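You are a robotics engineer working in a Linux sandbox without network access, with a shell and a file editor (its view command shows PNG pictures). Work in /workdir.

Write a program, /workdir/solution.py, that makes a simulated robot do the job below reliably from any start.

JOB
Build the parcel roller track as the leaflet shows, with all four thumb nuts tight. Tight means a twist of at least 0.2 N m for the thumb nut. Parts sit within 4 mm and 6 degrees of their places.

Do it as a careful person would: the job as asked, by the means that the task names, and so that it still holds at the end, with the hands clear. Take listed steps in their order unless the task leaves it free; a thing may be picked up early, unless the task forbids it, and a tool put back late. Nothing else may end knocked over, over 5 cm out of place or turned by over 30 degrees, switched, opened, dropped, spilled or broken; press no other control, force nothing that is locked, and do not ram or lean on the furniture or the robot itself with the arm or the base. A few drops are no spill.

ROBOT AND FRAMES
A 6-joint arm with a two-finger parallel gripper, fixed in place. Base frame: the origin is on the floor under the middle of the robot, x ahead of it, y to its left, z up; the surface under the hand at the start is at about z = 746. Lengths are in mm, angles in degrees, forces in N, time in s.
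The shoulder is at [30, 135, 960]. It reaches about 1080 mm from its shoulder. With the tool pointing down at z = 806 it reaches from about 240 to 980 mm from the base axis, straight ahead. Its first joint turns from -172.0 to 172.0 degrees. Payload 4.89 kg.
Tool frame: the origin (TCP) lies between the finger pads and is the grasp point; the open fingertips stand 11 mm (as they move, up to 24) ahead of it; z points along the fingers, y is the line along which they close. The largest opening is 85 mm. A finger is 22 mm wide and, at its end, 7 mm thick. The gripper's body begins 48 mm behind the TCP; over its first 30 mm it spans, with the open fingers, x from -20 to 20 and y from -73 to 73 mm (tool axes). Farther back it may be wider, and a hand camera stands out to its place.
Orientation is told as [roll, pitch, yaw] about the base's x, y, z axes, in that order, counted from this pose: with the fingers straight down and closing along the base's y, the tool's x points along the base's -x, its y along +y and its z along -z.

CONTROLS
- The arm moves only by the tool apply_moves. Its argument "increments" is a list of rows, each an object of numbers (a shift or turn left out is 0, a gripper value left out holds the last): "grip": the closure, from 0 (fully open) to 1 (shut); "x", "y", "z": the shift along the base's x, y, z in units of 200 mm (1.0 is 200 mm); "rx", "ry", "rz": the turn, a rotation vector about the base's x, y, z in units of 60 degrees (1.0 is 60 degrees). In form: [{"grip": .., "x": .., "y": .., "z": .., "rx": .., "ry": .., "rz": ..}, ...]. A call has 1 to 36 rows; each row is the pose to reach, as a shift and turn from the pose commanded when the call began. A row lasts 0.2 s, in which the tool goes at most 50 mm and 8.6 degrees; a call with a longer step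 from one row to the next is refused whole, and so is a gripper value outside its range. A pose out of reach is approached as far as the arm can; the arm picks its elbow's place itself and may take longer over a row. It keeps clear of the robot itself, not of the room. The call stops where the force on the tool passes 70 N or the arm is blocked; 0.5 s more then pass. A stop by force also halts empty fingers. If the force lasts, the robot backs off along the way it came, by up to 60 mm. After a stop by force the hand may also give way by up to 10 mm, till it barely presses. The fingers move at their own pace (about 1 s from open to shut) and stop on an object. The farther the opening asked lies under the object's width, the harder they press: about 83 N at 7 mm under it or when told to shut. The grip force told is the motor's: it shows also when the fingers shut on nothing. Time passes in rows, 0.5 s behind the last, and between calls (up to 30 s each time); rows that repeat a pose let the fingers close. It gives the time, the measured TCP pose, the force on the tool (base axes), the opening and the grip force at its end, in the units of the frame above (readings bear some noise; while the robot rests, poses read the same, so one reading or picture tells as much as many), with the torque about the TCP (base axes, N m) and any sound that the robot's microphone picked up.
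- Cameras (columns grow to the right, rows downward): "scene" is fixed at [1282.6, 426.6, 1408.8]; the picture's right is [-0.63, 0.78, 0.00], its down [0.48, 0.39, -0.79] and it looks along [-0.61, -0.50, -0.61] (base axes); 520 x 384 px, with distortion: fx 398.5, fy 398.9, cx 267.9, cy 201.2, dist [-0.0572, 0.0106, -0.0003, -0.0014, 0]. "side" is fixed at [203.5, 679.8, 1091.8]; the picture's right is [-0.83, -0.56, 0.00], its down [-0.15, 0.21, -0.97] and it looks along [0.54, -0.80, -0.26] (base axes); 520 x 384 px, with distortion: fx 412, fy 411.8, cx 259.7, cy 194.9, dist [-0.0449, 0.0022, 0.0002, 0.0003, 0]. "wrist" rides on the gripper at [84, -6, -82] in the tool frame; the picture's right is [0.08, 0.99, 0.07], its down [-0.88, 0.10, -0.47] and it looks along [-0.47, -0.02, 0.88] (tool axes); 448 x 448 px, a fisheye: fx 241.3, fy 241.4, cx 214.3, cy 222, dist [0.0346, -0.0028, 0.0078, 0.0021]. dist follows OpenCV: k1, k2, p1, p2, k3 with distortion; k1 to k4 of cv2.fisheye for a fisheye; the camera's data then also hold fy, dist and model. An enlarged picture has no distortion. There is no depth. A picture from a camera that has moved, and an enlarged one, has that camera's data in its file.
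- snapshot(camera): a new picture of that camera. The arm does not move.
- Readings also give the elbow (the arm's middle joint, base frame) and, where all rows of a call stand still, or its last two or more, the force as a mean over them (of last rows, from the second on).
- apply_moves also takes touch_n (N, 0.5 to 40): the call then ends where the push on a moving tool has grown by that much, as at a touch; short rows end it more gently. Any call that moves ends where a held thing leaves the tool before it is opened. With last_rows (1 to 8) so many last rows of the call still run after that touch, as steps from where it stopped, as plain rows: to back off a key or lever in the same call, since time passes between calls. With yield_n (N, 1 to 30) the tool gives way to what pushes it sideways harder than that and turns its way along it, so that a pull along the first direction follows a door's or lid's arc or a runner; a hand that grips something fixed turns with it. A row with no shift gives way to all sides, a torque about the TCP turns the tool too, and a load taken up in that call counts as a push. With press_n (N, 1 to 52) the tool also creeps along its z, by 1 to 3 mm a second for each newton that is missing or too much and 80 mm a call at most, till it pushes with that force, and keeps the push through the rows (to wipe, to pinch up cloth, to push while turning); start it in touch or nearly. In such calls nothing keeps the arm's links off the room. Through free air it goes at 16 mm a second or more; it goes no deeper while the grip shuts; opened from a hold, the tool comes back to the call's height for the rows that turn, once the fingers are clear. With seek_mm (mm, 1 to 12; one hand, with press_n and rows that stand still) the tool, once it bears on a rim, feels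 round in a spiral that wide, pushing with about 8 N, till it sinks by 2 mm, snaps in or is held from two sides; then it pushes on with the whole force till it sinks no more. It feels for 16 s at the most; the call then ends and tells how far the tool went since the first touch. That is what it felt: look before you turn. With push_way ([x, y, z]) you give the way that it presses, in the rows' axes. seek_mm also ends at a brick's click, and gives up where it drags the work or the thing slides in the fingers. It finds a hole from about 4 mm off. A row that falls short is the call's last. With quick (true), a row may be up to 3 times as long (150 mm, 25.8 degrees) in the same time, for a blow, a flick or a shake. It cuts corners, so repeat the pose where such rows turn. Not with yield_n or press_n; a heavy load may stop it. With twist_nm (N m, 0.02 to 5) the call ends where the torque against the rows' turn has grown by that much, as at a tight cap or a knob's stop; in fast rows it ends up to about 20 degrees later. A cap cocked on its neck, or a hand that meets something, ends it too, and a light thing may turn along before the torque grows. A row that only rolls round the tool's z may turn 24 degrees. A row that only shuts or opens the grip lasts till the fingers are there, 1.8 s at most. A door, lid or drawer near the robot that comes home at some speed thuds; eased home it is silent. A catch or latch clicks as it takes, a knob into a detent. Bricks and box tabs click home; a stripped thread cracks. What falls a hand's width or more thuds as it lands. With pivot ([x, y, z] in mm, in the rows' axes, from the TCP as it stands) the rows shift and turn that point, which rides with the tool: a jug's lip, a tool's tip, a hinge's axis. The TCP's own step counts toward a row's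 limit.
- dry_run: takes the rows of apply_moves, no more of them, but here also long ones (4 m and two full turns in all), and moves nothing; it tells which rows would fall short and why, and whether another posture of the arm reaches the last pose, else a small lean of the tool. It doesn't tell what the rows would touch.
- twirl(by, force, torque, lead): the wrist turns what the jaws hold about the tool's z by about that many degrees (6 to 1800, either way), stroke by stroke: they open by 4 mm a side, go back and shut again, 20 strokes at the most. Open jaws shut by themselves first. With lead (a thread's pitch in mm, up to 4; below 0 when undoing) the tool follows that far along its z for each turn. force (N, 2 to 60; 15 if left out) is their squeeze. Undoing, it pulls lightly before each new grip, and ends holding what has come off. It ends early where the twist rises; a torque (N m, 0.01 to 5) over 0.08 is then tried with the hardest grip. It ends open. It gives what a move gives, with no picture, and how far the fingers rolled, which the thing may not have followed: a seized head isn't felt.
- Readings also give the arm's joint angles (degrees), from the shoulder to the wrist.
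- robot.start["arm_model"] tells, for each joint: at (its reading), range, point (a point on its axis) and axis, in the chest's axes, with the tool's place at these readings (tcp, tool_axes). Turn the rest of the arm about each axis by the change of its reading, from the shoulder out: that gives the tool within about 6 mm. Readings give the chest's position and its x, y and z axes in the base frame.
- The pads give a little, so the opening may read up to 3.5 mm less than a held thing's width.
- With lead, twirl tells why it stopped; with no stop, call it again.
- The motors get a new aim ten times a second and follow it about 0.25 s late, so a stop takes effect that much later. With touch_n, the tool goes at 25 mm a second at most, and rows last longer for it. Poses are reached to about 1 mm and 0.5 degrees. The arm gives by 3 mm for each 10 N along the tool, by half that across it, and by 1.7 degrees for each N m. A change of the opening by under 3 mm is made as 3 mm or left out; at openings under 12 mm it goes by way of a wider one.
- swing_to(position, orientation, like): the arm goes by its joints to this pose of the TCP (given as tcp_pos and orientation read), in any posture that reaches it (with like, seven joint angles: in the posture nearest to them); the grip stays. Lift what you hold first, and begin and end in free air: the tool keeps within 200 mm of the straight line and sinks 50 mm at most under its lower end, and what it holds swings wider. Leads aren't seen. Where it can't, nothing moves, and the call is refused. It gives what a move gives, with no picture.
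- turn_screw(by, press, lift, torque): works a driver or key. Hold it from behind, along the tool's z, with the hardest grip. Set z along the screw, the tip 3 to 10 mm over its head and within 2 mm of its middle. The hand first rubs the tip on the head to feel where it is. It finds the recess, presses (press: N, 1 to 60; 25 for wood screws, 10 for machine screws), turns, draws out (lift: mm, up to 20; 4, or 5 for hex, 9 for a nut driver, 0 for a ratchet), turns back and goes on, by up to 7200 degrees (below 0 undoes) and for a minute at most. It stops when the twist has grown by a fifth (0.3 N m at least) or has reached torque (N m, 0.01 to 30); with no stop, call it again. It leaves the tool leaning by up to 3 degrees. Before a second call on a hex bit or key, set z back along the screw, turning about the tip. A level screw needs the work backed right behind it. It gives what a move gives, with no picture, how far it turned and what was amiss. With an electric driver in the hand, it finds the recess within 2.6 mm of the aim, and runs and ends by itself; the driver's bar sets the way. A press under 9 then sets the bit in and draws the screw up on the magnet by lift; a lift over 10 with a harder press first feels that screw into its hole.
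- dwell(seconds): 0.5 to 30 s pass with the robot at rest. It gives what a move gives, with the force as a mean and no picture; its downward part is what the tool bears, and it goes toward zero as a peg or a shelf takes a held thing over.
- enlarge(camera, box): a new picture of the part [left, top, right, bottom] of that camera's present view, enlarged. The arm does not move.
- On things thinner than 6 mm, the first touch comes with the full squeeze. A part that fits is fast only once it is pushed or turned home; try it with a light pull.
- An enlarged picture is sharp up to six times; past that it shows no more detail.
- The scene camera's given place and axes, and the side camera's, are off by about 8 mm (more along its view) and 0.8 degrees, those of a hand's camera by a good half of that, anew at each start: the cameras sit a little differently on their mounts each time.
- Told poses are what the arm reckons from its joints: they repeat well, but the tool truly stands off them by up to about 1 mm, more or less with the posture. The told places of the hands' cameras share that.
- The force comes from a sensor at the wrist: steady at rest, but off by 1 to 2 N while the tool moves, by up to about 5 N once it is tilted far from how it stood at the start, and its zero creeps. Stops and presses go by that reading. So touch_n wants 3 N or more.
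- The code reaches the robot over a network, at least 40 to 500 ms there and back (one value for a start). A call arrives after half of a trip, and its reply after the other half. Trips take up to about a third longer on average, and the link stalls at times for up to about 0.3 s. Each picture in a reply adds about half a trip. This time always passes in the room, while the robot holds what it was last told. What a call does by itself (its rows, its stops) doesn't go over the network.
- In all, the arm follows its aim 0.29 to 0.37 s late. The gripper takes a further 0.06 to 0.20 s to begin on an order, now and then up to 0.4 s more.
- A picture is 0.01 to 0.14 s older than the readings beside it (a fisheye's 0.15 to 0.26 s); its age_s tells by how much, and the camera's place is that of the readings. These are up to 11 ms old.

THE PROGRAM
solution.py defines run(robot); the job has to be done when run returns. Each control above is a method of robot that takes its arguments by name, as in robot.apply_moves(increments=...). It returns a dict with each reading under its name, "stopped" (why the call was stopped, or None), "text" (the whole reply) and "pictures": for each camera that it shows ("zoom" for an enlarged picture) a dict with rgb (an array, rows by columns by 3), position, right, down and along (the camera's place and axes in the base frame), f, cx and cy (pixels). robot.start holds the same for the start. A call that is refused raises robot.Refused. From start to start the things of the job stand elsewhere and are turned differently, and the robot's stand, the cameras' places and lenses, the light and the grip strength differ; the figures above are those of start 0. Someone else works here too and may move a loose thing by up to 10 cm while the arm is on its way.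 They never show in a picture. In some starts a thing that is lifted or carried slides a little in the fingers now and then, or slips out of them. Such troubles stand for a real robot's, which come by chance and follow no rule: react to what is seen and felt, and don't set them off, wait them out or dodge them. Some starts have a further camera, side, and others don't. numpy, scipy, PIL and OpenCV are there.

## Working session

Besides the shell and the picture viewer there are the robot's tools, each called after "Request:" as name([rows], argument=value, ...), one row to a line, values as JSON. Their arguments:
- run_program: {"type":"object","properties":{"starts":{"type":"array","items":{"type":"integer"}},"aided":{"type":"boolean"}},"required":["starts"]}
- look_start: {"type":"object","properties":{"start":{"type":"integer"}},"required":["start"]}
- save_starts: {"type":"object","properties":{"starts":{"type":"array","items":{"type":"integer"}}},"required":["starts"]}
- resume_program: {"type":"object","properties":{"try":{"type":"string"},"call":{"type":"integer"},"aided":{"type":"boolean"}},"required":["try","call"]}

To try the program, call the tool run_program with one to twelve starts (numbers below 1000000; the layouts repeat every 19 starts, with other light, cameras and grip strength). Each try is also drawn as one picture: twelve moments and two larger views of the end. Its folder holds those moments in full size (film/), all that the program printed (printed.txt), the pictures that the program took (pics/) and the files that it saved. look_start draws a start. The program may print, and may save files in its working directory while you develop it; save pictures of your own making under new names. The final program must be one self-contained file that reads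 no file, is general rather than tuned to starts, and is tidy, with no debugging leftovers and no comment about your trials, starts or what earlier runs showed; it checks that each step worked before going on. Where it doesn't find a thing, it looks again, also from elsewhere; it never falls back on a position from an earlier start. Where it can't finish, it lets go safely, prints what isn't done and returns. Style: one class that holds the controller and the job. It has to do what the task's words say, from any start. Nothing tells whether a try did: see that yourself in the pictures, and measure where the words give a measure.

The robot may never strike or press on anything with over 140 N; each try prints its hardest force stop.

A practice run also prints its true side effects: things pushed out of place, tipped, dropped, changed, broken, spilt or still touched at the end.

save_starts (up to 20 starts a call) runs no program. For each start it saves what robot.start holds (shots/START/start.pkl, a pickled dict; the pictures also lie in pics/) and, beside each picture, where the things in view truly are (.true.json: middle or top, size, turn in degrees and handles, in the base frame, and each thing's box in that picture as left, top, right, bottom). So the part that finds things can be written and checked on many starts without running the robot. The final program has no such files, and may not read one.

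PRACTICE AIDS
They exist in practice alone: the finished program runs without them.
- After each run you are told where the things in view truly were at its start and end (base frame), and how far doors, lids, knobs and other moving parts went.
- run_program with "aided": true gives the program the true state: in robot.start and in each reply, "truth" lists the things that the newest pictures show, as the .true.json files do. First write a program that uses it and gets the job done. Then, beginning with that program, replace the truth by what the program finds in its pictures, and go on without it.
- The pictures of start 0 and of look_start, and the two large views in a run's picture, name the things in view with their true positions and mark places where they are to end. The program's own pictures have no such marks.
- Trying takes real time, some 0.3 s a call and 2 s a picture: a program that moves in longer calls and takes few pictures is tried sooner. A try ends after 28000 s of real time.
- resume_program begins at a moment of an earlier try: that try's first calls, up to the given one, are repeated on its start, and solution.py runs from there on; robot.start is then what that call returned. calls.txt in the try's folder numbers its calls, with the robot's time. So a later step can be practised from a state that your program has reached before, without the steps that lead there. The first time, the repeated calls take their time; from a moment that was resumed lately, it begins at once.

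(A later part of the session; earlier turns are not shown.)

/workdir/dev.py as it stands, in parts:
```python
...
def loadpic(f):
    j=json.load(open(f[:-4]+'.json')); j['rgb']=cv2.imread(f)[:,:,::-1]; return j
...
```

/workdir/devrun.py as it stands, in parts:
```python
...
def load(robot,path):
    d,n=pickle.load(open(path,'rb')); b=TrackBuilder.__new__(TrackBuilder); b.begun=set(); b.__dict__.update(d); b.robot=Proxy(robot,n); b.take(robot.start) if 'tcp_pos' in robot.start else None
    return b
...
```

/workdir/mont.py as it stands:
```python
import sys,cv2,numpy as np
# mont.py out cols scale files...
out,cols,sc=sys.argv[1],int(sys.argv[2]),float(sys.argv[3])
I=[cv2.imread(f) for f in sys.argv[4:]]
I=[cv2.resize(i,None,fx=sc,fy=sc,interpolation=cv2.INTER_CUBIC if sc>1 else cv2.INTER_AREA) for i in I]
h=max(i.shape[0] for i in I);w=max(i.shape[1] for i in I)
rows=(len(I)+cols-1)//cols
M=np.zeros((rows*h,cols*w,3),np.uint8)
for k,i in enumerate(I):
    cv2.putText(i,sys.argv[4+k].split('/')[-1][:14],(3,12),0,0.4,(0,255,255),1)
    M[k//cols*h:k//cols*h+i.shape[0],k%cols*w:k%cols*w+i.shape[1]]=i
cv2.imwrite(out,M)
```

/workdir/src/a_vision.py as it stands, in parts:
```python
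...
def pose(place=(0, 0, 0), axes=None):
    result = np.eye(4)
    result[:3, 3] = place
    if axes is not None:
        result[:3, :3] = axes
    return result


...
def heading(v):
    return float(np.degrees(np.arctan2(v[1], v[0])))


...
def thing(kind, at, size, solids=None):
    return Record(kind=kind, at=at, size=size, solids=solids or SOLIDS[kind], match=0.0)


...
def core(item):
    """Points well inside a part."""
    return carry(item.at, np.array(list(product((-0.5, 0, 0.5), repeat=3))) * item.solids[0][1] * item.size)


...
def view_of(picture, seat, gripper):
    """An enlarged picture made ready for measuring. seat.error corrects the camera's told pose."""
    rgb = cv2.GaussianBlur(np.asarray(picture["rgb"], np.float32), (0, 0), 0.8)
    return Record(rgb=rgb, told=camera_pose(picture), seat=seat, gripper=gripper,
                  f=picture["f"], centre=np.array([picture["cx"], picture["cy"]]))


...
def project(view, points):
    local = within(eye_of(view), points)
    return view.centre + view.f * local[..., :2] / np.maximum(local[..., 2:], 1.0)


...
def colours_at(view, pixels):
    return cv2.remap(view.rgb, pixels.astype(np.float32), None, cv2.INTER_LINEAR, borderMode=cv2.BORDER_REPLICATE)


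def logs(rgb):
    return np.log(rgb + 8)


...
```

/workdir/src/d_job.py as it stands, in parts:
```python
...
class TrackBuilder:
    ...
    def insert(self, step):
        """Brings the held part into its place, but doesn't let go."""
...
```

```bash
cd /workdir && cat devrun.py dev.py drv_full.py ed.py ctx.sh build.sh; ls runs | tail -12
```

```text
"""dev wrapper: logs calls and fits, saves the builder's state after each stage"""
import sys,os,pickle,traceback; sys.path.insert(0,'/workdir')
import dev
from dev import *
LOG=open('log.txt','a')
def log(*a): print(*a,file=LOG,flush=True)
def r(v,n=1): return np.round(np.array(v,float),n).tolist()
class Proxy:
    def __init__(s,robot,n=0): s._r=robot; s.start=robot.start; s.Refused=robot.Refused; s.n=n
    def __getattr__(s,name):
        f=getattr(s._r,name)
        def call(**k):
            try: rep=f(**k)
            except s._r.Refused as e:
                log('REFUSED',name,e); raise
            s.n+=1
            who='<'.join(fr.name for fr in traceback.extract_stack()[-2:-7:-1] if fr.name not in('send','move','wrap','run','persist','put_in','carry_out','build','<module>','_run_code'))
            if 'tcp_pos' in rep:
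                o={a:b for a,b in k.items() if a!='increments'}
                inc=k.get('increments'); 
                d=f"{len(inc)}r d{r([200*inc[-1].get(a,0) for a in 'xyz'])}" if inc else name
                log(f"#{s.n} t{rep['t']:.0f} {who} {d} {o or ''} p{r(rep['tcp_pos'])} o{r(rep['orientation'])} F{r(rep['ft_force'])} T{r(rep['wrist_torque'],2)} w{rep['gripper_width']} g{rep['grasp_force']}",(rep['stopped'] or '').replace('the force on the tool changed by as much as was asked; the commanded pose now lies on the row\'s line, as far along as the tool got','TOUCH'))
                extra={a:b for a,b in rep.items() if a not in KNOWN and not a.startswith('stopped')}
                if extra: log('   extra',extra)
                if name!='apply_moves' or 'press_n' in k: log('   text',[l for l in rep['text'].split('\n') if l.split(':')[0] not in KNOWN])
            return rep
        return call
KNOWN={'t','tcp_pos','orientation','ft_force','mean force','wrist_torque','gripper_width','grasp_force','joint angles','elbow',"joints allow a turn about the tool's z of",'chest position','chest axes','stopped','text','truth','pictures'}
_fit=dev.fit; _best=dev.best_fit; NF=[0]; QUIET=[0]
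def report(tag,item,before,views,others,ax,pic=True):
    if QUIET[0]: return
    NF[0]+=1
    log(f"   {tag}{NF[0]} {item.kind} m{item.match:.2f} sc{getattr(item,'score',0):.2f} at{r(item.at[:3,3])} d{r((item.at[:3,3]-before[:3,3])@ax,2)} a{r(turn_vector(item.at[:3,:3]@before[:3,:3].T)@ax)}")
    if pic:
        os.makedirs('ov',exist_ok=True)
        cv2.imwrite(f'ov/{NF[0]:03d}.jpg',np.hstack([overlay(v,[item],others,sc=1.5) for v in views[:2]]),[1,85])
def fit(item,views,slack,reaches=(3,1.5,.8,.5),others=(),axes=np.eye(3),**k):
    before=item.at.copy(); _fit(item,views,slack,reaches,others,axes,**k); who=[f.name for f in traceback.extract_stack()[-4:-1] if f.name[0]!='<'][-1]
    item.dbg=(before,views,others,axes)
    if who not in('best_fit','best_of','sight_frame'): item.__dict__.pop('dbg'); report('fit:'+who,item,before,views,others,axes,who not in('scan','examine') and item.match<.8)
    return item
def best_fit(item,guesses,views,slack,others,axes=np.eye(3)):
    before=item.at.copy(); item=_best(item,guesses,views,slack,others,axes)
    report(f'best/{len(guesses)}:'+traceback.extract_stack()[-2].name,item,before,views,others,axes,len(guesses)>2 or item.match<.7)
    return item
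_of=dev.best_of
def best_of(tries):
    tries=list(tries); item=_of(tries); d=item.__dict__.pop('dbg',None); who=traceback.extract_stack()[-2].name
    if d and who!='best_fit': report('of:'+who,item,*d,item.match<.7)
    return item
dev.best_of=best_of
dev.fit=fit; dev.best_fit=best_fit
def both(*a): print(*a); log('PRINT',*a)
dev.print=both
def save(b,name):
    rb=b.robot; b.robot=None; pickle.dump((b.__dict__,rb.n),open(f'state_{name}.pkl','wb')); b.robot=rb; log('=== saved',name,'call',rb.n)
def load(robot,path):
    d,n=pickle.load(open(path,'rb')); b=TrackBuilder.__new__(TrackBuilder); b.begun=set(); b.__dict__.update(d); b.robot=Proxy(robot,n); b.take(robot.start) if 'tcp_pos' in robot.start else None
    return b
def pack(views):
    return [Record(**{**v.__dict__,'rgb':cv2.imencode('.jpg',v.rgb.round().astype(np.uint8),[1,97])[1]}) for v in views]
_pin=dev.pin_down
def pin_down(part,views,others):
    before=part.at.copy(); QUIET[0]+=1; _pin(part,views,others); QUIET[0]-=1
    report('pin',part,before,views,others,np.eye(3),part.match<.85)
    if part.match<.85: os.makedirs('cases',exist_ok=True); pickle.dump((part,before,pack(views),others),open(f'cases/{NF[0]:03d}.pkl','wb'))
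dev.pin_down=pin_down
def instrument(b):
    """log steps and save the state before each one"""
    cls=TrackBuilder; co=cls.persist
    def persist(self,tries,action,*a):
        k=self.steps.index(a[0]) if a else ''; save(self,f'{k}{action.__name__[0]}'+('2' if a and a[0] in self.begun else '')); log('STEP',k,action.__name__,*a)
        res=co(self,tries,action,*a)
        if action.__name__=='find_leaflet': log('LEAFLET',[(r(f.at[:3,3]),round(heading(f.at[:3,0])),round(distance_to(f,outline(self.frame)).min())) for f in self.fixtures])
        return res
    cls.persist=persist
import json,glob,sys,time
import numpy as np,cv2
np.set_printoptions(precision=2,suppress=True,linewidth=170)
for f in sorted(glob.glob('/workdir/src/[a-y]_*.py')): exec(compile(open(f).read(),f,'exec'))
def loadpic(f):
    j=json.load(open(f[:-4]+'.json')); j['rgb']=cv2.imread(f)[:,:,::-1]; return j
def overlay(view,items,others=(),sc=2,reach=0.5):
    im=cv2.resize((255*(np.clip(view.rgb,0,255)/255)**0.75).astype(np.uint8)[:,:,::-1],None,fx=sc,fy=sc,interpolation=cv2.INTER_CUBIC)
    for it in items:
        P,_,m,g=edge_misses(it,view,[o for o in others if o is not it],reach)
        for u,mm,gg in zip(project(view,P),m,g):
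            ok=abs(mm)<2.5*np.hypot(.4*gg,.12)
            cv2.circle(im,tuple(int(round(x)) for x in (u+.5)*sc-.5),1,(0,255,0) if ok else (0,0,255),-1)
    return im
def sheet(ims,cols,name='/workdir/pics/m.png'):
    h=max(i.shape[0] for i in ims);w=max(i.shape[1] for i in ims); rows=(len(ims)+cols-1)//cols
    M=np.zeros((rows*h,cols*w,3),np.uint8)
    for k,i in enumerate(ims): M[k//cols*h:k//cols*h+i.shape[0],k%cols*w:k%cols*w+i.shape[1]]=i
    cv2.imwrite(name,M)
def truth(start):
    th={}
    for s in (start%19,start%19+19):
        for c in ['scene','wrist','side']:
            for t in json.load(open(f'/workdir/shots/{s}/pics/000_{c}.true.json'))['things']:
                if not any(o['name']==t['name'] and np.linalg.norm(np.array(o['centre'])-t['centre'])<15 for o in th.values()): th[len(th)]=t
    return list(th.values())
import pickle
RUNS=sorted(glob.glob('/workdir/runs/00[89]_start*'),key=lambda r:int(r.split('start')[-1])%19)
def dataset(run,seat):
    D,mount=pickle.load(open(run+'/data.pkl','rb'))
    return {k:[view_of(loadpic(run+'/'+f),seat,hand(t,o)) for t,o,f in v] for k,v in D.items()}
def case(f):
    part,before,views,others=pickle.load(open(f,'rb'))
    for v in views: v.rgb=cv2.imdecode(v.rgb,1).astype(np.float32)
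    return part,before,views,others
import sys; sys.path.insert(0,'/workdir')
from devrun import *
def run(robot):
    b=TrackBuilder(Proxy(robot)); instrument(b)
    try: b.build()
    except Exception as e:
        log(traceback.format_exc()); print('ended:',repr(e))
    save(b,'end')
A,B,C,D='/workdir/src/a_vision.py','/workdir/src/b_find.py','/workdir/src/c_arm.py','/workdir/src/d_job.py'
def sub(f,a,b,n=1):
    s=open(f).read(); assert s.count(a)>=1,(f,a); assert n!=1 or s.count(a)==1,(f,a,s.count(a)); open(f,'w').write(s.replace(a,b))
def between(f,a,b,new):
    s=open(f).read(); i=s.index(a); j=s.index(b,i); open(f,'w').write(s[:i]+new+s[j:])
#!/bin/sh
# ctx.sh run pattern nth before after
n=$(grep -n "$2" runs/$1/log.txt | sed -n "$3p" | cut -d: -f1)
sed -n "$((n-$4)),$((n+$5))p" runs/$1/log.txt | sed -e 's/ T\[[^]]*\]//' -e 's/ g[0-9.]* / /' -e 's/, /,/g' -e 's/go<travel</gt</' | cut -c1-170
#!/bin/sh
cd /workdir && cat src/a_vision.py src/b_find.py src/c_arm.py src/d_job.py > solution.py && python -m py_compile solution.py && wc -l solution.py
019_start0
019_start10
019_start18
019_start7
019_start9
020_start10
021_start10
022_start39
022_start40
022_start41
022_start45
022_start56
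```

```bash
cd /workdir && grep -n "Setback\|SETBACK" runs/022_start40/log.txt | head -20; grep -n "examine" runs/022_start40/log.txt | sed -n 1,400p | grep -n spacer | head -40
```

```text
301:PRINT Setback: the spacer isn't where it was seen.
308:PRINT Setback: the spacer isn't where it was seen.
318:PRINT Setback: the spacer isn't where it was seen.
332:PRINT Setback: the spacer isn't where it was seen.
355:PRINT Setback: the spacer isn't where it was seen.
378:PRINT Setback: the spacer isn't where it was seen.
21:277:   fit:examine89 spacer m0.96 sc0.00 at[613.8, -350.6, 766.0] d[0.06, -0.06, -0.15] a[-0.0, -0.0, 0.0]
23:300:   fit:examine96 spacer m0.99 sc0.00 at[830.4, -234.6, 773.4] d[0.0, -0.03, 0.07] a[0.0, -0.0, -0.0]
25:307:   fit:examine99 spacer m0.98 sc0.00 at[830.4, -234.8, 773.2] d[-0.01, -0.02, 0.09] a[0.0, -0.0, 0.0]
26:313:   fit:examine101 spacer m0.96 sc0.00 at[830.2, -234.5, 773.8] d[0.03, -0.01, -0.06] a[0.0, -0.0, 0.0]
28:317:   fit:examine103 spacer m0.99 sc0.00 at[830.3, -234.3, 773.7] d[0.07, -0.02, -0.23] a[-0.0, -0.0, -0.0]
29:323:   fit:examine105 spacer m0.68 sc0.00 at[679.9, -69.2, 805.2] d[0.02, 0.0, -0.04] a[-0.0, -0.0, -0.0]
30:327:   fit:examine107 spacer m0.97 sc0.00 at[830.3, -234.4, 773.6] d[0.02, 0.05, -0.04] a[0.0, -0.0, -0.0]
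32:331:   fit:examine109 spacer m0.98 sc0.00 at[830.3, -234.5, 773.6] d[0.08, -0.01, -0.27] a[-0.0, -0.0, 0.0]
33:337:   fit:examine111 spacer m0.11 sc0.00 at[681.9, -271.4, 845.7] d[-0.35, -0.17, -0.29] a[0.0, -0.0, 0.0]
34:341:   fit:examine113 spacer m0.85 sc0.00 at[674.0, -42.5, 739.6] d[-0.01, -0.0, -0.0] a[-0.0, -0.0, -0.0]
35:345:   fit:examine115 spacer m0.59 sc0.00 at[832.5, -247.3, 773.3] d[0.02, 0.01, -0.04] a[-0.0, -0.0, -0.0]
36:350:   fit:examine117 spacer m0.94 sc0.00 at[830.4, -234.6, 773.4] d[0.01, 0.0, 0.02] a[0.0, -0.0, 0.0]
38:354:   fit:examine119 spacer m1.00 sc0.00 at[830.4, -234.8, 773.2] d[-0.04, 0.01, 0.09] a[0.0, -0.0, -0.0]
39:360:   fit:examine121 spacer m0.65 sc0.00 at[681.4, -180.0, 764.6] d[-0.1, -0.01, 0.08] a[-0.0, -0.0, 0.0]
40:364:   fit:examine123 spacer m0.09 sc0.00 at[845.0, -200.0, 827.2] d[0.05, 0.04, 0.02] a[0.0, -0.0, 0.0]
41:368:   fit:examine125 spacer m0.08 sc0.00 at[762.3, -235.8, 825.9] d[-0.03, 0.05, 0.02] a[-0.0, 0.0, -0.0]
42:373:   fit:examine127 spacer m0.97 sc0.00 at[830.2, -234.5, 773.9] d[0.08, -0.01, -0.02] a[0.0, -0.0, 0.0]
44:377:   fit:examine129 spacer m1.00 sc0.00 at[830.3, -234.7, 773.1] d[-0.1, 0.07, 0.14] a[0.0, 0.0, -0.0]
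45:383:   fit:examine131 spacer m0.00 sc0.00 at[712.3, -275.8, 826.2] d[0.0, 0.0, 0.0] a[0.0, 0.0, 0.0]
46:387:   fit:examine133 spacer m0.41 sc0.00 at[693.2, -47.1, 772.0] d[-0.02, -0.04, -0.02] a[0.0, 0.0, 0.0]
47:391:   fit:examine135 spacer m0.55 sc0.00 at[702.8, -58.8, 813.4] d[0.03, 0.09, 0.06] a[0.0, 0.0, -0.0]
48:396:   fit:examine137 spacer m0.96 sc0.00 at[830.4, -234.5, 773.4] d[0.04, 0.02, -0.01] a[0.0, -0.0, 0.0]
50:400:   fit:examine139 spacer m1.00 sc0.00 at[830.4, -234.7, 772.9] d[-0.18, 0.14, 0.22] a[0.0, -0.0, 0.0]
52:423:   fit:examine146 spacer m0.94 sc0.00 at[575.6, -222.9, 766.0] d[0.05, 0.02, -0.16] a[0.0, -0.0, 0.0]
54:448:   fit:examine152 spacer m0.96 sc0.00 at[720.5, -316.7, 773.3] d[0.01, -0.07, 0.01] a[-0.0, 0.0, 0.0]
```

```bash
cd /workdir && sed -n '292,319p;396,404p' runs/022_start40/log.txt | sed -e 's/ T\[[^]]*\]//' -e 's/ g[0-9.]* / /' -e 's/, /,/g' | cut -c1-170; ls runs/022_start40/pics | wc -l; ls runs/022_start40/pics | head -5; grep -n "" runs/022_start40/calls.txt | sed -n 1,5p
```

```text
#266 t560 go<let_go 6r d[0.0,0.0,60.0]  p[709.9,255.8,864.6] o[0.1,0.4,22.1] F[-0.1,0.2,0.0] w22.1 
   of:sight_frame93 frame m0.95 sc0.00 at[680.5,128.5,743.4] d[0.01,0.01,0.0] a[0.0,-0.0,0.0]
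   of:is_seated94 spacer m0.91 sc0.00 at[710.0,255.9,773.2] d[0.66,0.02,0.02] a[-0.0,-0.0,0.0]
=== saved 10c call 268
STEP 10 carry_out ('spacer',(115,80,32),0)
#269 t572 go<travel<look_from 14r d[171.8,-444.9,49.4]  p[880.9,-189.3,913.8] o[-19.9,-0.1,-4.9] F[-0.2,0.8,-1.0] w85.1 
#271 t575 go<travel<examine 9r d[-50.9,-45.5,-51.6]  p[830.3,-234.7,862.8] o[-0.1,0.0,-29.9] F[-0.3,0.2,0.2] w85.1 
   pin95 spacer m0.99 sc0.91 at[830.4,-234.6,773.3] d[0.16,0.08,0.08] a[-0.0,-0.0,0.0]
   fit:examine96 spacer m0.99 sc0.00 at[830.4,-234.6,773.4] d[0.0,-0.03,0.07] a[0.0,-0.0,-0.0]
PRINT Setback: the spacer isn't where it was seen.
#273 t577 go<travel<look_from 7r d[30.1,9.2,158.6]  p[860.3,-225.4,1020.6] o[-2.2,0.3,0.0] F[0.0,-0.2,-0.2] w85.1 
   fit:scan97 spacer m0.91 sc0.81 at[830.5,-234.7,772.6] d[-0.18,0.34,-0.22] a[0.0,-0.0,0.0]
#278 t591 go<travel<look_from 6r d[21.0,36.3,-107.7]  p[881.7,-188.9,913.3] o[-19.8,0.0,-4.8] F[-0.4,0.3,-0.3] w85.1 
#280 t594 go<travel<examine 9r d[-51.0,-45.7,-50.9]  p[830.2,-234.4,862.4] o[0.1,-0.1,-30.0] F[0.0,0.0,0.5] w85.1 
   pin98 spacer m0.99 sc0.81 at[830.4,-234.8,773.1] d[-0.09,-0.02,0.52] a[-0.0,0.0,-0.0]
   fit:examine99 spacer m0.98 sc0.00 at[830.4,-234.8,773.2] d[-0.01,-0.02,0.09] a[0.0,-0.0,0.0]
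PRINT Setback: the spacer isn't where it was seen.
#282 t597 go<travel<look_from 7r d[30.2,9.1,158.8]  p[860.7,-226.0,1021.1] o[-2.4,0.4,-0.3] F[-0.3,-0.2,-0.2] w85.1 
#287 t616 go<travel<look_from 8r d[25.6,27.4,-92.6]  p[886.7,-198.1,928.8] o[-19.9,0.1,-15.6] F[-0.5,0.5,-0.5] w85.1 
#289 t618 go<travel<look_from 8r d[-64.3,-62.0,13.3]  p[821.7,-260.4,942.2] o[9.9,-16.9,-15.7] F[0.3,-0.4,0.0] w85.1 
   pin100 spacer m0.94 sc0.72 at[830.2,-234.5,773.8] d[2.54,-0.98,-13.97] a[-0.0,-0.0,-0.0]
   fit:examine101 spacer m0.96 sc0.00 at[830.2,-234.5,773.8] d[0.03,-0.01,-0.06] a[0.0,-0.0,0.0]
#291 t629 go<travel<look_from 9r d[59.2,71.3,-27.4]  p[881.5,-188.5,914.6] o[-19.8,-0.2,-5.2] F[-0.8,0.3,-0.5] w85.1 
#293 t632 go<travel<examine 9r d[-51.1,-45.7,-52.2]  p[829.7,-235.0,862.0] o[-0.1,0.2,-30.0] F[0.0,0.4,0.4] w85.1 
   pin102 spacer m0.98 sc0.72 at[830.2,-234.3,773.9] d[-0.01,0.22,0.06] a[0.0,-0.0,-0.0]
   fit:examine103 spacer m0.99 sc0.00 at[830.3,-234.3,773.7] d[0.07,-0.02,-0.23] a[-0.0,-0.0,-0.0]
PRINT Setback: the spacer isn't where it was seen.
#295 t635 go<travel<look_from 8r d[30.3,9.3,158.9]  p[860.5,-225.9,1021.2] o[-2.1,0.3,-0.2] F[-0.2,-0.2,-0.2] w85.1 
   fit:examine137 spacer m0.96 sc0.00 at[830.4,-234.5,773.4] d[0.04,0.02,-0.01] a[0.0,-0.0,0.0]
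#398 t943 go<travel<look_from 9r d[84.6,53.8,-49.9]  p[892.7,-206.8,913.8] o[-20.1,-0.2,-23.0] F[-0.3,0.7,-0.4] w85.1 
#400 t945 go<travel<examine 6r d[-62.5,-27.5,-51.6]  p[830.6,-234.3,862.6] o[0.1,0.3,-23.2] F[0.3,-0.2,0.3] w85.1 
   pin138 spacer m1.00 sc0.91 at[830.5,-234.8,772.7] d[0.2,-0.35,-0.74] a[0.0,-0.0,-0.0]
   fit:examine139 spacer m1.00 sc0.00 at[830.4,-234.7,772.9] d[-0.18,0.14,0.22] a[0.0,-0.0,0.0]
#402 t950 go<travel<reach_for 4r d[0.1,-0.4,-0.1]  p[830.6,-234.3,862.6] o[0.0,0.3,-23.2] F[0.3,-0.4,0.4] w22.1 
#403 t951 go<settle<reach_for 4r d[-0.0,-0.2,-27.8]  p[830.2,-234.8,834.8] o[0.0,-0.2,-23.2] F[-0.3,0.0,0.6] w22.1 
#404 t954 feel<reach_for<fetch 7r d[0.1,-0.0,-29.8] {'touch_n': 5} p[830.5,-235.2,804.8] o[0.0,-0.2,-23.2] F[0.2,-0.2,0.6] w22.1 
#405 t955 grip<fetch 2r d[0.0,0.0,0.0]  p[830.5,-235.2,804.9] o[0.0,-0.2,-23.2] F[0.1,-0.4,0.7] w15.6 
572
000_scene.json
000_scene.png
000_side.json
000_side.png
000_wrist.json
1:1 3.0 s apply_moves
2:2 3.2 s enlarge
3:3 6.5 s apply_moves
4:4 6.7 s enlarge
5:5 7.0 s enlarge
```

```bash
cd /workdir && python - <<'E'
import re
n=0;m={}
for l in open('runs/022_start40/calls.txt'):
    p=l.split()
    if p[-1]=='enlarge': n+=1; m[int(p[0])]=n
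print([ (k,m[k]) for k in (270,272,288,290,399,401)])
E
ls runs/022_start40/pics | sed -n 7,12p
```

```text
[(270, 102), (272, 103), (288, 114), (290, 115), (399, 180), (401, 181)]
002_zoom.json
002_zoom.png
005_zoom.json
005_zoom.png
006_zoom.json
006_zoom.png
```

```bash
cd /workdir && cat > pic_of.py <<'E'
import glob,sys
def pic_of(run,call):
    n=0
    for l in open(f'/workdir/runs/{run}/calls.txt'):
        p=l.split()
        if p[-1]=='enlarge':
            n+=1
            if int(p[0])>=call: break
    fs=sorted(glob.glob(f'/workdir/runs/{run}/pics/*_zoom.png'),key=lambda f:int(f.split('/')[-1].split('_')[0]))
    return fs[n-1]
if __name__=='__main__': print(' '.join(pic_of(sys.argv[1],int(c)) for c in sys.argv[2:]))
E
python mont.py pics/m.png 3 1 $(python pic_of.py 022_start40 270 272 288 290 399 401)
```

```text
(no output)
```

View /workdir/pics/m.png

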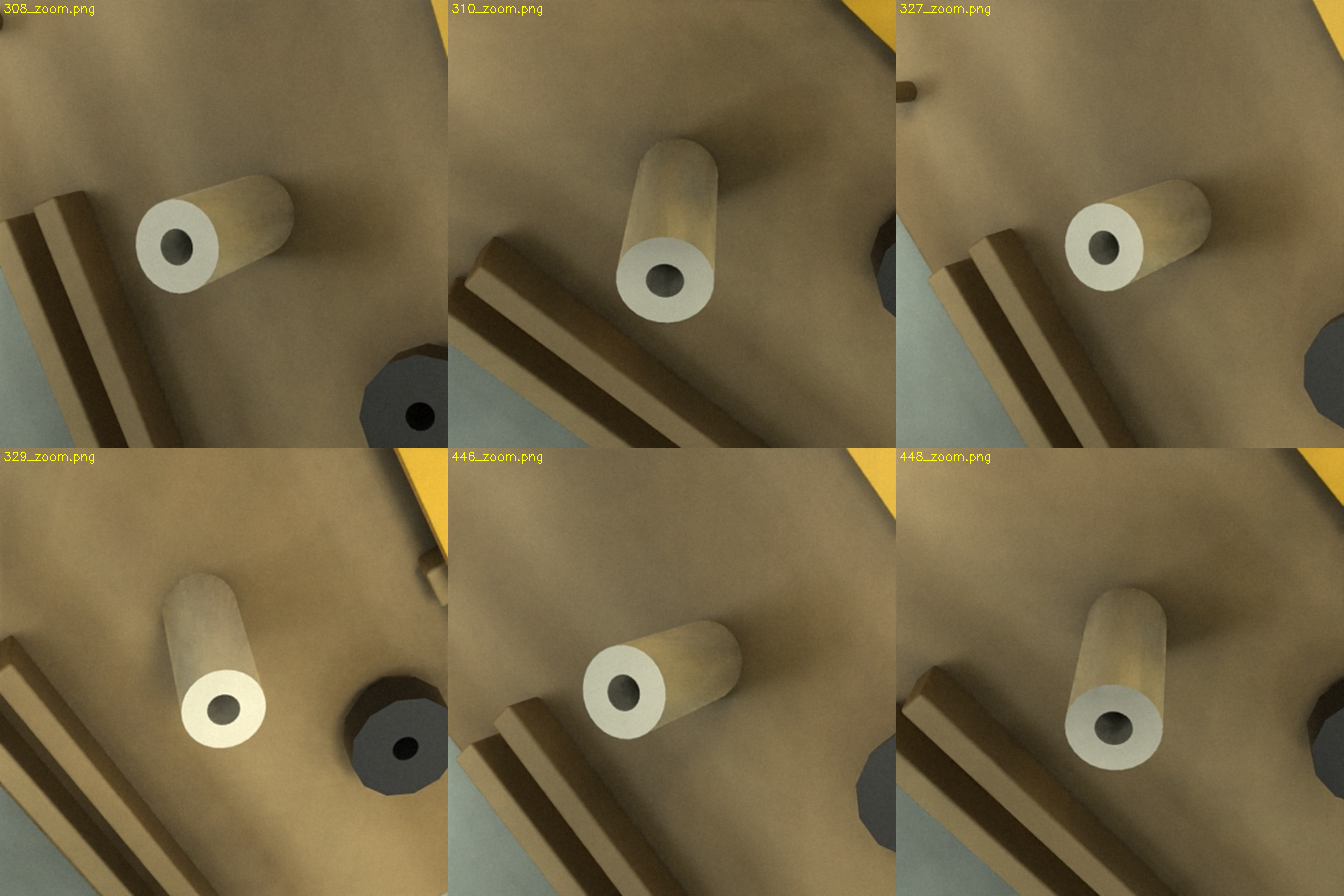

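```bash
cd /workdir && python - <<'E'
import re,glob,collections
import numpy as np
S=collections.defaultdict(list)
for f in glob.glob('runs/0[12][0-9]_*/log.txt'):
    if int(f[5:8])<19: continue
    for l in open(f):
        m=re.match(r'\s+(pin|fit:scan|fit:sight_held|of:is_seated|of:sight_frame)\d+ ([a-z ]+) m([\d.]+)',l)
        if m: S[m[1],m[2]].append(float(m[3]))
for k in sorted(S):
    v=np.sort(S[k]); print(k,len(v),' '.join(f'{int(x*100)}' for x in v[v<.8][:60]), '| med',np.median(v))
E
python - <<'E'
import sys; sys.path.insert(0,'/workdir')
from dev import *
from pic_of import pic_of
d,n=pickle.load(open('/workdir/runs/022_start40/state_10c.pkl','rb'))
for c in (270,272,288,290,399,401):
    v=view_of(loadpic(pic_of('022_start40',c)),d['seat'],None)
    it=thing('spacer',pose([830.4,-234.6,773.3]),d['size'])
    r,g,b=np.median(logs(colours_at(v,project(v,core(it))[None])[0]),0); print(c,round(r-g,2),round(r-b,2),round(g,2))
E
```

```text
('fit:scan', 'brake roller') 10 64 64 66 67 69 73 74 77 78 | med 0.71
('fit:scan', 'end stop') 10 47 62 64 65 70 77 | med 0.735
('fit:scan', 'guide rail') 19 28 33 67 | med 0.98
('fit:scan', 'spacer') 36 46 52 53 56 56 56 56 57 57 57 57 57 59 59 59 59 59 60 60 60 61 61 61 61 66 66 74 75 | med 0.6
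('fit:scan', 'steel roller') 69 33 36 38 42 42 42 44 44 44 46 46 49 49 49 51 52 53 54 54 54 56 56 56 56 57 59 59 59 60 60 62 62 62 63 63 64 64 64 64 65 66 66 66 66 66 67 68 68 69 70 71 72 73 74 74 74 75 75 76 76 | med 0.63
('fit:scan', 'thumb nut') 39 35 41 49 51 51 51 52 53 53 53 53 54 54 54 55 55 55 55 55 56 62 63 64 65 71 72 73 76 76 76 | med 0.57
('fit:sight_held', 'brake roller') 8 72 | med 0.865
('fit:sight_held', 'end stop') 14 69 69 74 76 78 79 79 | med 0.8
('fit:sight_held', 'guide rail') 16  | med 0.94
('fit:sight_held', 'spacer') 32  | med 0.9
('fit:sight_held', 'steel roller') 153 45 48 49 49 52 55 59 60 60 61 61 62 62 62 62 63 63 63 63 64 64 64 64 64 64 65 65 65 65 65 65 65 66 66 66 66 66 66 66 66 66 67 67 67 67 67 67 67 67 67 67 67 67 67 67 67 68 68 68 68 | med 0.69
('fit:sight_held', 'thumb nut') 51 55 | med 0.93
('of:is_seated', 'brake roller') 10 73 79 | med 0.8
('of:is_seated', 'end stop') 12 24 54 75 75 78 | med 0.855
('of:is_seated', 'guide rail') 10  | med 0.98
('of:is_seated', 'spacer') 40  | med 0.97
('of:is_seated', 'steel roller') 70 44 48 48 49 50 52 53 54 56 56 56 57 57 57 57 59 59 59 59 60 60 61 61 62 62 62 62 63 63 64 65 65 65 66 66 66 66 66 67 67 68 69 71 71 72 73 73 73 74 74 74 75 75 75 75 75 76 76 77 77 | med 0.66
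('of:is_seated', 'thumb nut') 44  | med 0.955
('of:sight_frame', 'frame') 312 27 68 69 70 71 71 71 72 72 72 73 73 73 73 73 73 73 74 74 74 74 74 75 75 75 76 76 76 76 77 77 78 78 78 78 78 78 78 79 79 79 79 79 | med 0.91
('pin', 'brake roller') 8  | med 0.91
('pin', 'end stop') 13 22 56 59 64 68 70 70 71 75 76 79 | med 0.7
('pin', 'guide rail') 21 76 | med 0.88
('pin', 'spacer') 55 23 23 24 27 38 43 43 43 50 59 | med 0.95
('pin', 'steel roller') 213 24 25 27 28 28 28 28 28 31 31 31 31 31 32 32 33 33 33 33 34 34 36 36 37 37 37 37 37 37 37 38 38 39 39 39 39 39 39 40 40 40 40 40 40 41 41 41 42 42 42 43 43 43 44 44 45 45 46 46 48 | med 0.7
('pin', 'thumb nut') 81 22 41 45 46 48 48 48 49 50 51 57 62 74 79 | med 0.97
270 0.12 0.53 4.85
272 0.12 0.5 4.8
288 0.12 0.51 4.92
290 0.11 0.4 5.02
399 0.11 0.51 4.91
401 0.12 0.47 4.85
```

```bash
cd /workdir && grep -h "end stop" runs/022_start{39,41,45}/log.txt | grep -v STEP | cut -c1-150; python - <<'E'
import re,glob
fs=[]
for r in ('39','41','45','40'):
    for l in open(f'runs/022_start{r}/log.txt'):
        m=re.match(r'\s+(pin)(\d+) end stop m([\d.]+)',l)
        if m and float(m[3])<.85: fs.append(f'runs/022_start{r}/ov/{int(m[2]):03d}.jpg')
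print(fs)
import os; os.system('python mont.py pics/m.png 1 0.9 '+' '.join(fs[:2]))
E
```

```text
   fit:scan68 end stop m0.81 sc0.74 at[592.1, -531.2, 788.6] d[-0.29, -1.26, -2.48] a[-0.0, 0.0, 1.7]
   pin75 end stop m0.56 sc0.74 at[593.1, -530.8, 791.0] d[0.97, 0.43, 2.43] a[0.0, 0.0, -0.2]
   fit:examine76 end stop m0.62 sc0.00 at[593.2, -530.7, 790.6] d[0.1, 0.08, -0.38] a[0.0, 0.0, -0.0]
   fit:sight_held77 end stop m0.69 sc0.00 at[599.5, -263.8, 886.6] d[0.41, -0.58, 0.33] a[-0.1, -0.8, -0.1]
   best/45:sight_held78 end stop m0.77 sc0.00 at[598.5, -263.5, 881.7] d[1.02, 0.18, 4.87] a[0.1, -1.5, 0.2]
   fit:sight_held80 end stop m0.69 sc0.00 at[599.9, -263.5, 885.4] d[-0.12, -0.02, 0.2] a[-0.2, -0.3, -0.0]
   best/45:sight_held81 end stop m0.85 sc0.00 at[598.8, -263.3, 883.2] d[1.09, 0.14, 2.25] a[-0.0, -1.6, 0.1]
   of:is_seated84 end stop m0.54 sc0.00 at[601.6, -262.2, 797.7] d[1.29, 0.22, 0.0] a[-0.0, -0.0, 0.3]
   pin85 end stop m0.59 sc0.00 at[607.1, -262.5, 796.1] d[8.75, -0.34, -1.55] a[0.0, -0.1, 0.5]
   fit:examine86 end stop m0.72 sc0.00 at[607.4, -262.5, 796.0] d[0.34, -0.04, -0.1] a[-0.0, 0.0, 0.0]
PRINT Setback: the end stop isn't in its place.
   of:is_seated88 end stop m0.75 sc0.00 at[600.2, -261.7, 797.7] d[0.03, 0.28, -0.0] a[-0.0, -0.0, 0.4]
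   of:is_seated136 end stop m0.78 sc0.00 at[600.2, -261.8, 797.7] d[0.06, 0.51, -0.0] a[-0.0, -0.0, 0.4]
   fit:scan14 end stop m0.64 sc0.74 at[727.8, -296.5, 783.2] d[2.62, -0.68, -2.42] a[-0.0, 0.0, 1.1]
   pin83 end stop m0.71 sc0.74 at[727.6, -296.3, 785.4] d[-0.22, 0.17, 2.18] a[-0.0, -0.0, 0.1]
   fit:examine84 end stop m0.88 sc0.00 at[727.7, -296.3, 785.4] d[0.04, -0.0, -0.0] a[-0.0, -0.0, 0.0]
   fit:sight_held85 end stop m0.83 sc0.00 at[599.7, -40.3, 884.9] d[0.57, -0.02, -0.66] a[-0.1, 0.2, -0.1]
   best/45:sight_held86 end stop m0.94 sc0.00 at[599.0, -40.6, 890.1] d[0.75, -0.19, -5.2] a[-0.1, -0.3, 0.1]
   fit:sight_held88 end stop m0.79 sc0.00 at[601.2, -43.3, 883.3] d[0.32, 0.3, -0.02] a[-0.1, 0.4, 0.1]
   best/45:sight_held89 end stop m0.82 sc0.00 at[600.8, -43.1, 879.7] d[0.41, 0.29, 3.56] a[0.1, 1.3, -0.2]
   fit:sight_held91 end stop m0.92 sc0.00 at[602.3, -45.7, 883.4] d[-0.4, -0.26, 0.05] a[-0.0, 0.4, -0.0]
   fit:sight_held93 end stop m0.78 sc0.00 at[604.8, -47.0, 882.6] d[0.2, 0.26, -0.05] a[-0.0, 0.3, 0.0]
   best/45:sight_held94 end stop m0.84 sc0.00 at[611.6, -46.7, 894.1] d[-6.97, -0.12, -11.49] a[-0.1, -12.4, 0.2]
   fit:sight_held96 end stop m0.79 sc0.00 at[606.5, -49.4, 882.4] d[0.09, 0.06, -0.12] a[-0.0, 0.5, 0.0]
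   best/45:sight_held97 end stop m0.84 sc0.00 at[606.3, -49.3, 883.4] d[0.15, 0.09, -0.98] a[0.0, -0.0, -0.1]
PRINT Setback: the end stop doesn't go into its place.
   of:is_seated100 end stop m0.24 sc0.00 at[611.0, -50.9, 792.6] d[1.49, -0.81, -0.0] a[-0.0, -0.0, 0.5]
   pin101 end stop m0.22 sc0.00 at[609.3, -48.3, 798.9] d[1.74, 1.83, 6.32] a[-3.4, 13.4, 0.1]
   fit:examine102 end stop m0.26 sc0.00 at[609.3, -48.3, 798.9] d[0.01, 0.0, -0.02] a[0.0, -0.0, -0.0]
   pin103 end stop m0.70 sc0.00 at[728.5, -299.0, 785.4] d[1.1, -0.02, -23.36] a[8.5, 0.4, 0.5]
   fit:examine104 end stop m0.72 sc0.00 at[728.3, -298.9, 785.5] d[-0.19, 0.07, 0.04] a[-0.0, 0.0, -0.0]
   fit:sight_held105 end stop m0.81 sc0.00 at[607.8, -49.7, 884.9] d[-0.2, 0.2, -0.75] a[0.1, 0.5, 0.1]
   best/45:sight_held106 end stop m0.83 sc0.00 at[607.0, -49.9, 890.4] d[0.85, -0.12, -5.56] a[-0.1, -0.3, -0.0]
   of:is_seated109 end stop m0.92 sc0.00 at[607.4, -49.8, 792.6] d[-1.88, 0.52, 0.0] a[0.1, 0.0, -0.1]
   of:is_seated159 end stop m0.92 sc0.00 at[607.5, -49.5, 792.6] d[0.03, 0.51, -0.03] a[-0.0, -0.1, -0.2]
   fit:scan22 end stop m0.62 sc0.74 at[910.6, -330.9, 785.1] d[0.34, -1.78, -3.1] a[-0.0, -0.0, 1.7]
   pin89 end stop m0.76 sc0.74 at[910.0, -330.3, 788.7] d[-0.56, 0.62, 3.58] a[-0.0, -0.0, -0.2]
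   fit:examine90 end stop m0.94 sc0.00 at[910.3, -330.2, 788.5] d[0.24, 0.07, -0.14] a[-0.0, 0.0, 0.0]
   fit:sight_held91 end stop m0.86 sc0.00 at[810.3, -88.8, 888.2] d[0.38, -0.54, -0.51] a[-0.1, -0.3, 0.0]
   of:is_seated94 end stop m0.96 sc0.00 at[810.9, -87.5, 795.3] d[-1.76, -0.49, -0.03] a[0.0, 0.0, -0.4]
   of:is_seated140 end stop m0.75 sc0.00 at[811.4, -88.0, 795.3] d[2.23, 0.51, -0.01] a[-0.0, -0.1, -0.1]
['runs/022_start39/ov/075.jpg', 'runs/022_start39/ov/085.jpg', 'runs/022_start41/ov/083.jpg', 'runs/022_start41/ov/101.jpg', 'runs/022_start41/ov/103.jpg', 'runs/022_start45/ov/089.jpg', 'runs/022_start40/ov/081.jpg']
```

View /workdir/pics/m.png

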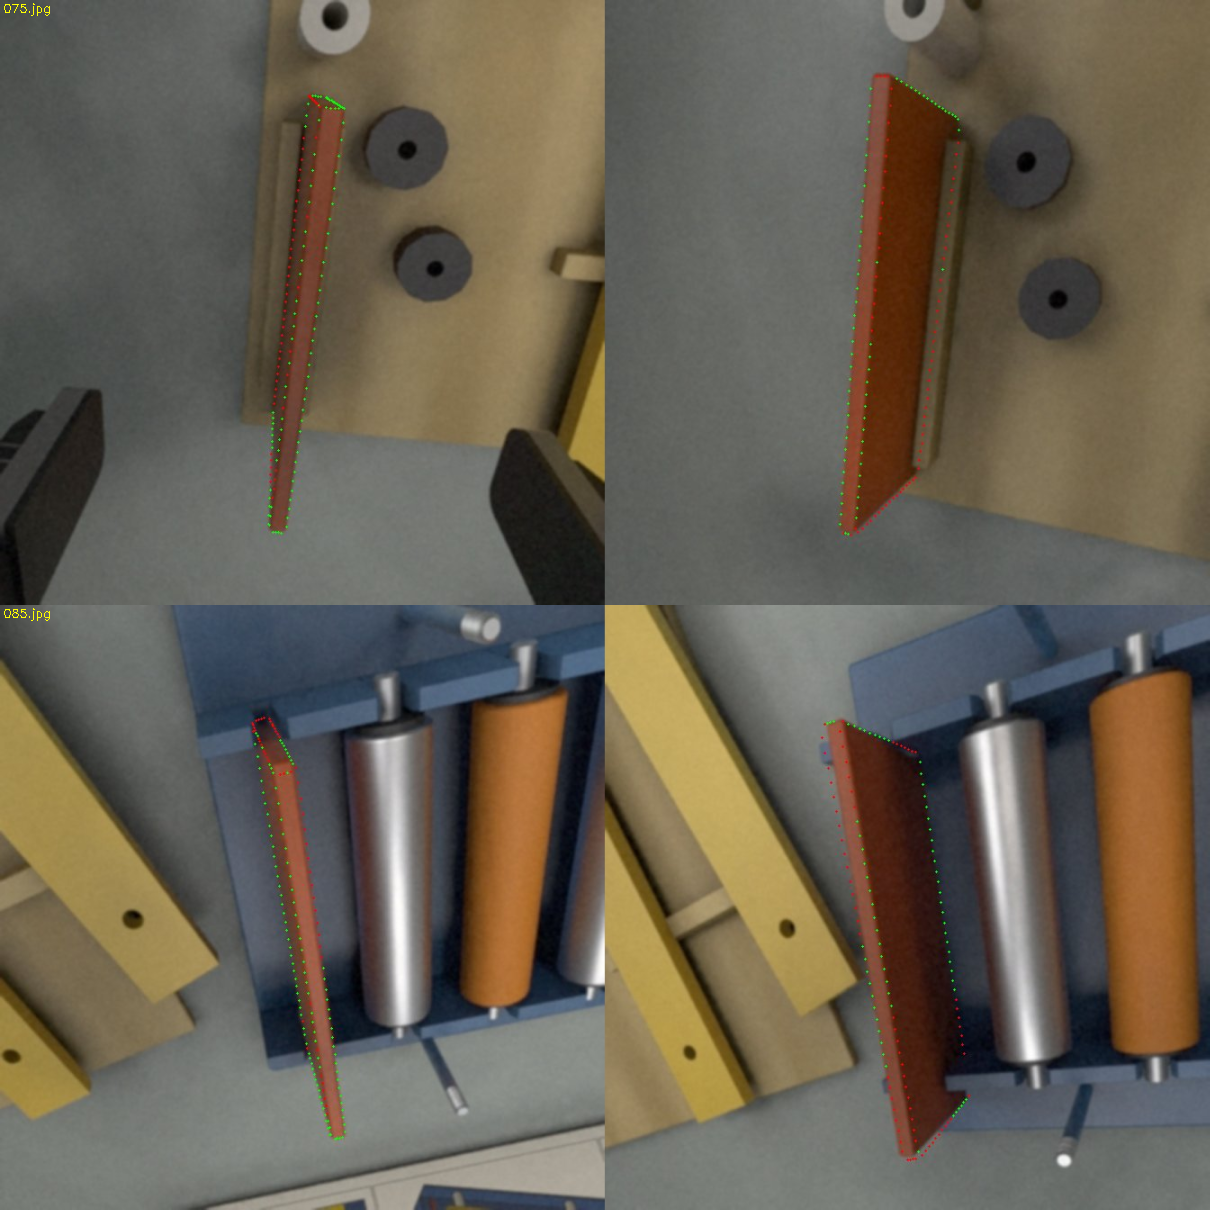

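```bash
cd /workdir && python - <<'E'
import re,glob
for f in sorted(glob.glob('runs/022_*/log.txt')+glob.glob('runs/019_*/log.txt')):
    step='';last=None
    for n,l in enumerate(open(f),1):
        if l.startswith('STEP'): step=l.split()[1]
        m=re.match(r'\s+(of:sight_frame|fit:sight_held|best/45:sight_held)(\d+) ([a-z ]+) m([\d.]+).* d(\[.*\]) a(\[.*\])',l)
        if not m: continue
        d,a=eval(m[5]),eval(m[6])
        if m[1]=='of:sight_frame' and (abs(a[2])>.5 or max(map(abs,d))>1.5): print(f[5:16],n,'step',step,'frame',m[4],d[:2],a[2])
        if m[1]=='fit:sight_held': last=float(m[4])
        if m[1].startswith('best') and float(m[4])>last+.075 and m[3]!='end stop': print(f[5:16],n,'step',step,m[3],m[2],last,m[4],d,a)
E
```

```text
019_start0/ 43 step 0 steel roller 17 0.67 0.78 [-0.3, 0.07, 3.85] [0.0, 1.9, -0.0]
019_start0/ 112 step 3 steel roller 38 0.77 0.85 [-0.19, 0.19, 1.11] [-0.0, 1.8, -0.0]
019_start0/ 170 step 5 steel roller 55 0.71 0.82 [0.14, 0.5, 2.84] [0.0, 0.4, -0.0]
019_start18 65 step 1 steel roller 24 0.7 0.81 [0.58, 0.15, 0.1] [-0.0, 2.4, -0.1]
019_start18 88 step 2 steel roller 31 0.69 0.80 [0.42, -0.09, -0.05] [-0.0, 2.1, -0.2]
019_start18 115 step 3 steel roller 40 0.66 0.78 [0.3, -0.06, 0.09] [-0.0, 2.2, -0.1]
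019_start18 182 step 4 steel roller 64 0.68 0.80 [0.49, -0.07, -0.69] [0.0, 2.2, -0.1]
019_start18 208 step 4 steel roller 70 0.73 0.83 [0.37, -0.36, 0.13] [-0.0, 1.6, -0.0]
019_start18 261 step 4 steel roller 81 0.68 0.80 [0.27, 0.09, -0.68] [-0.0, 2.1, -0.1]
019_start18 274 step 4 steel roller 84 0.65 0.75 [0.32, -0.25, -0.04] [-0.0, 1.9, -0.1]
019_start18 286 step 4 steel roller 87 0.69 0.77 [-0.13, 0.11, -0.24] [-0.0, 2.0, 0.0]
019_start18 298 step 4 steel roller 90 0.68 0.81 [-0.07, 0.26, -0.74] [-0.0, 1.6, 0.0]
019_start18 349 step 4 steel roller 102 0.69 0.78 [0.71, -0.13, -0.68] [-0.0, 1.9, -0.1]
019_start18 399 step 4 steel roller 114 0.61 0.75 [0.43, -0.01, -0.81] [-0.0, 1.6, -0.2]
019_start18 436 step 4 steel roller 123 0.67 0.76 [0.23, 0.24, -0.03] [-0.0, 1.7, -0.0]
019_start18 475 step 4 steel roller 132 0.67 0.77 [0.31, -0.18, -1.35] [-0.0, 1.7, -0.1]
019_start18 606 step 4 steel roller 160 0.64 0.76 [0.18, -0.08, 0.3] [-0.0, 2.1, -0.2]
019_start18 617 step 4 steel roller 163 0.66 0.75 [0.03, -0.08, -0.3] [-0.0, 1.8, 0.0]
019_start18 641 step 4 steel roller 169 0.68 0.79 [0.4, -0.26, -0.28] [-0.0, 1.8, -0.1]
019_start7/ 93 step 0 steel roller 44 0.63 0.79 [-3.03, 0.49, 14.31] [0.0, -4.2, -0.0]
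019_start7/ 119 step 1 steel roller 51 0.55 0.70 [-2.2, 0.55, 13.21] [-0.0, -3.9, 0.0]
019_start7/ 176 step 3 steel roller 69 0.62 0.71 [0.09, -0.06, 2.98] [0.0, -5.9, -0.1]
019_start7/ 203 step 4 steel roller 78 0.59 0.72 [0.16, 0.32, 2.21] [0.0, -5.6, 0.1]
019_start7/ 528 step 4 steel roller 192 0.66 0.74 [-0.18, 0.66, 0.55] [-0.0, -5.4, 0.2]
019_start7/ 555 step 4 steel roller 197 0.48 0.69 [1.16, 0.4, 1.17] [-0.0, -5.9, 0.1]
019_start7/ 568 step 4 steel roller 200 0.49 0.60 [-0.62, 0.16, 4.2] [-0.0, -5.9, 0.3]
019_start7/ 645 step 4 steel roller 217 0.62 0.72 [8.12, 0.72, 2.88] [-0.0, -11.2, 0.1]
019_start7/ 658 step 4 steel roller 220 0.45 0.73 [-9.91, 0.52, 4.49] [-0.0, -1.1, 0.2]
019_start7/ 981 step 4 steel roller 291 0.6 0.75 [-0.53, 0.41, 1.54] [0.0, -5.4, 0.3]
019_start7/ 994 step 4 steel roller 294 0.52 0.66 [6.11, -0.06, 1.61] [-0.0, -10.5, 0.1]
019_start7/ 1137 step 4 steel roller 325 0.6 0.71 [9.16, 0.79, 2.1] [-0.0, -10.4, 0.0]
019_start7/ 1150 step 4 steel roller 328 0.49 0.70 [-11.58, 0.31, 4.58] [-0.0, 2.1, 0.3]
022_start40 57 step 0 steel roller 27 0.67 0.76 [-0.68, 0.04, 0.98] [-0.0, -6.0, 0.1]
022_start40 83 step 1 steel roller 34 0.68 0.77 [-0.98, 0.07, 2.18] [-0.0, -5.9, 0.0]
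022_start40 161 step 4 steel roller 57 0.7 0.78 [-0.93, -0.03, 1.85] [-0.0, -5.7, 0.1]
022_start40 212 step 6 steel roller 71 0.77 0.87 [0.42, -0.09, 1.16] [0.0, 4.5, 0.1]
022_start41 180 step 5 steel roller 66 0.79 0.87 [-0.18, 0.09, 0.84] [-0.0, -0.1, 0.1]
022_start41 203 step 6 steel roller 73 0.62 0.82 [0.44, 0.99, -1.15] [-0.1, 7.4, 0.7]
022_start41 793 step 17 thumb nut 201 0.55 0.97 [0.0, -0.03, -4.7] [0.0, -0.0, -0.0]
022_start45 115 step 2 steel roller 44 0.61 0.76 [0.01, -0.27, 0.2] [-0.0, 0.5, 0.2]
022_start56 41 step 0 steel roller 16 0.76 0.86 [0.12, -0.12, 0.7] [0.0, 2.1, 0.1]
022_start56 64 step 1 steel roller 23 0.75 0.86 [-0.06, -0.14, 1.37] [-0.0, 2.1, 0.1]
022_start56 87 step 2 steel roller 30 0.74 0.85 [0.07, -0.13, 1.37] [0.0, 2.9, 0.1]
022_start56 110 step 3 steel roller 37 0.72 0.80 [0.03, -0.08, 0.73] [-0.1, 1.7, 0.1]
022_start56 133 step 4 steel roller 44 0.72 0.84 [0.16, -0.1, 0.72] [-0.1, 2.4, 0.1]
022_start56 179 step 6 steel roller 58 0.7 0.84 [-0.18, -0.25, 1.73] [0.0, 1.9, 0.2]
```

```bash
cd /workdir && python - <<'E'
import sys; sys.path.insert(0,'/workdir')
from dev import *
for s in ('0c','8c','13c','15c','end'):
    d,n=pickle.load(open(f'/workdir/runs/022_start56/state_{s}.pkl','rb')); print(s,d['frame'].at[:3,3],heading(d['frame'].at[:3,0]))
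E
ls runs/022_start56 | grep -v state; python mont.py pics/m.png 3 0.7 runs/022_start40/ov/026.jpg runs/022_start56/ov/029.jpg runs/022_start41/ov/072.jpg runs/022_start40/ov/027.jpg runs/022_start56/ov/030.jpg runs/022_start41/ov/073.jpg
```

```text
0c [ 577.16 -249.3   744.58] -111.63596065410367
8c [ 576.77 -249.34  744.72] -111.63582611989573
13c [ 576.66 -249.38  744.73] -111.60685686583922
15c [ 576.64 -248.99  744.73] -111.59329445477657
end [ 580.71 -251.    744.86] -107.00957438860132
calls.txt
cases
film
film.png
log.txt
ov
pics
printed.txt
solution.py
```

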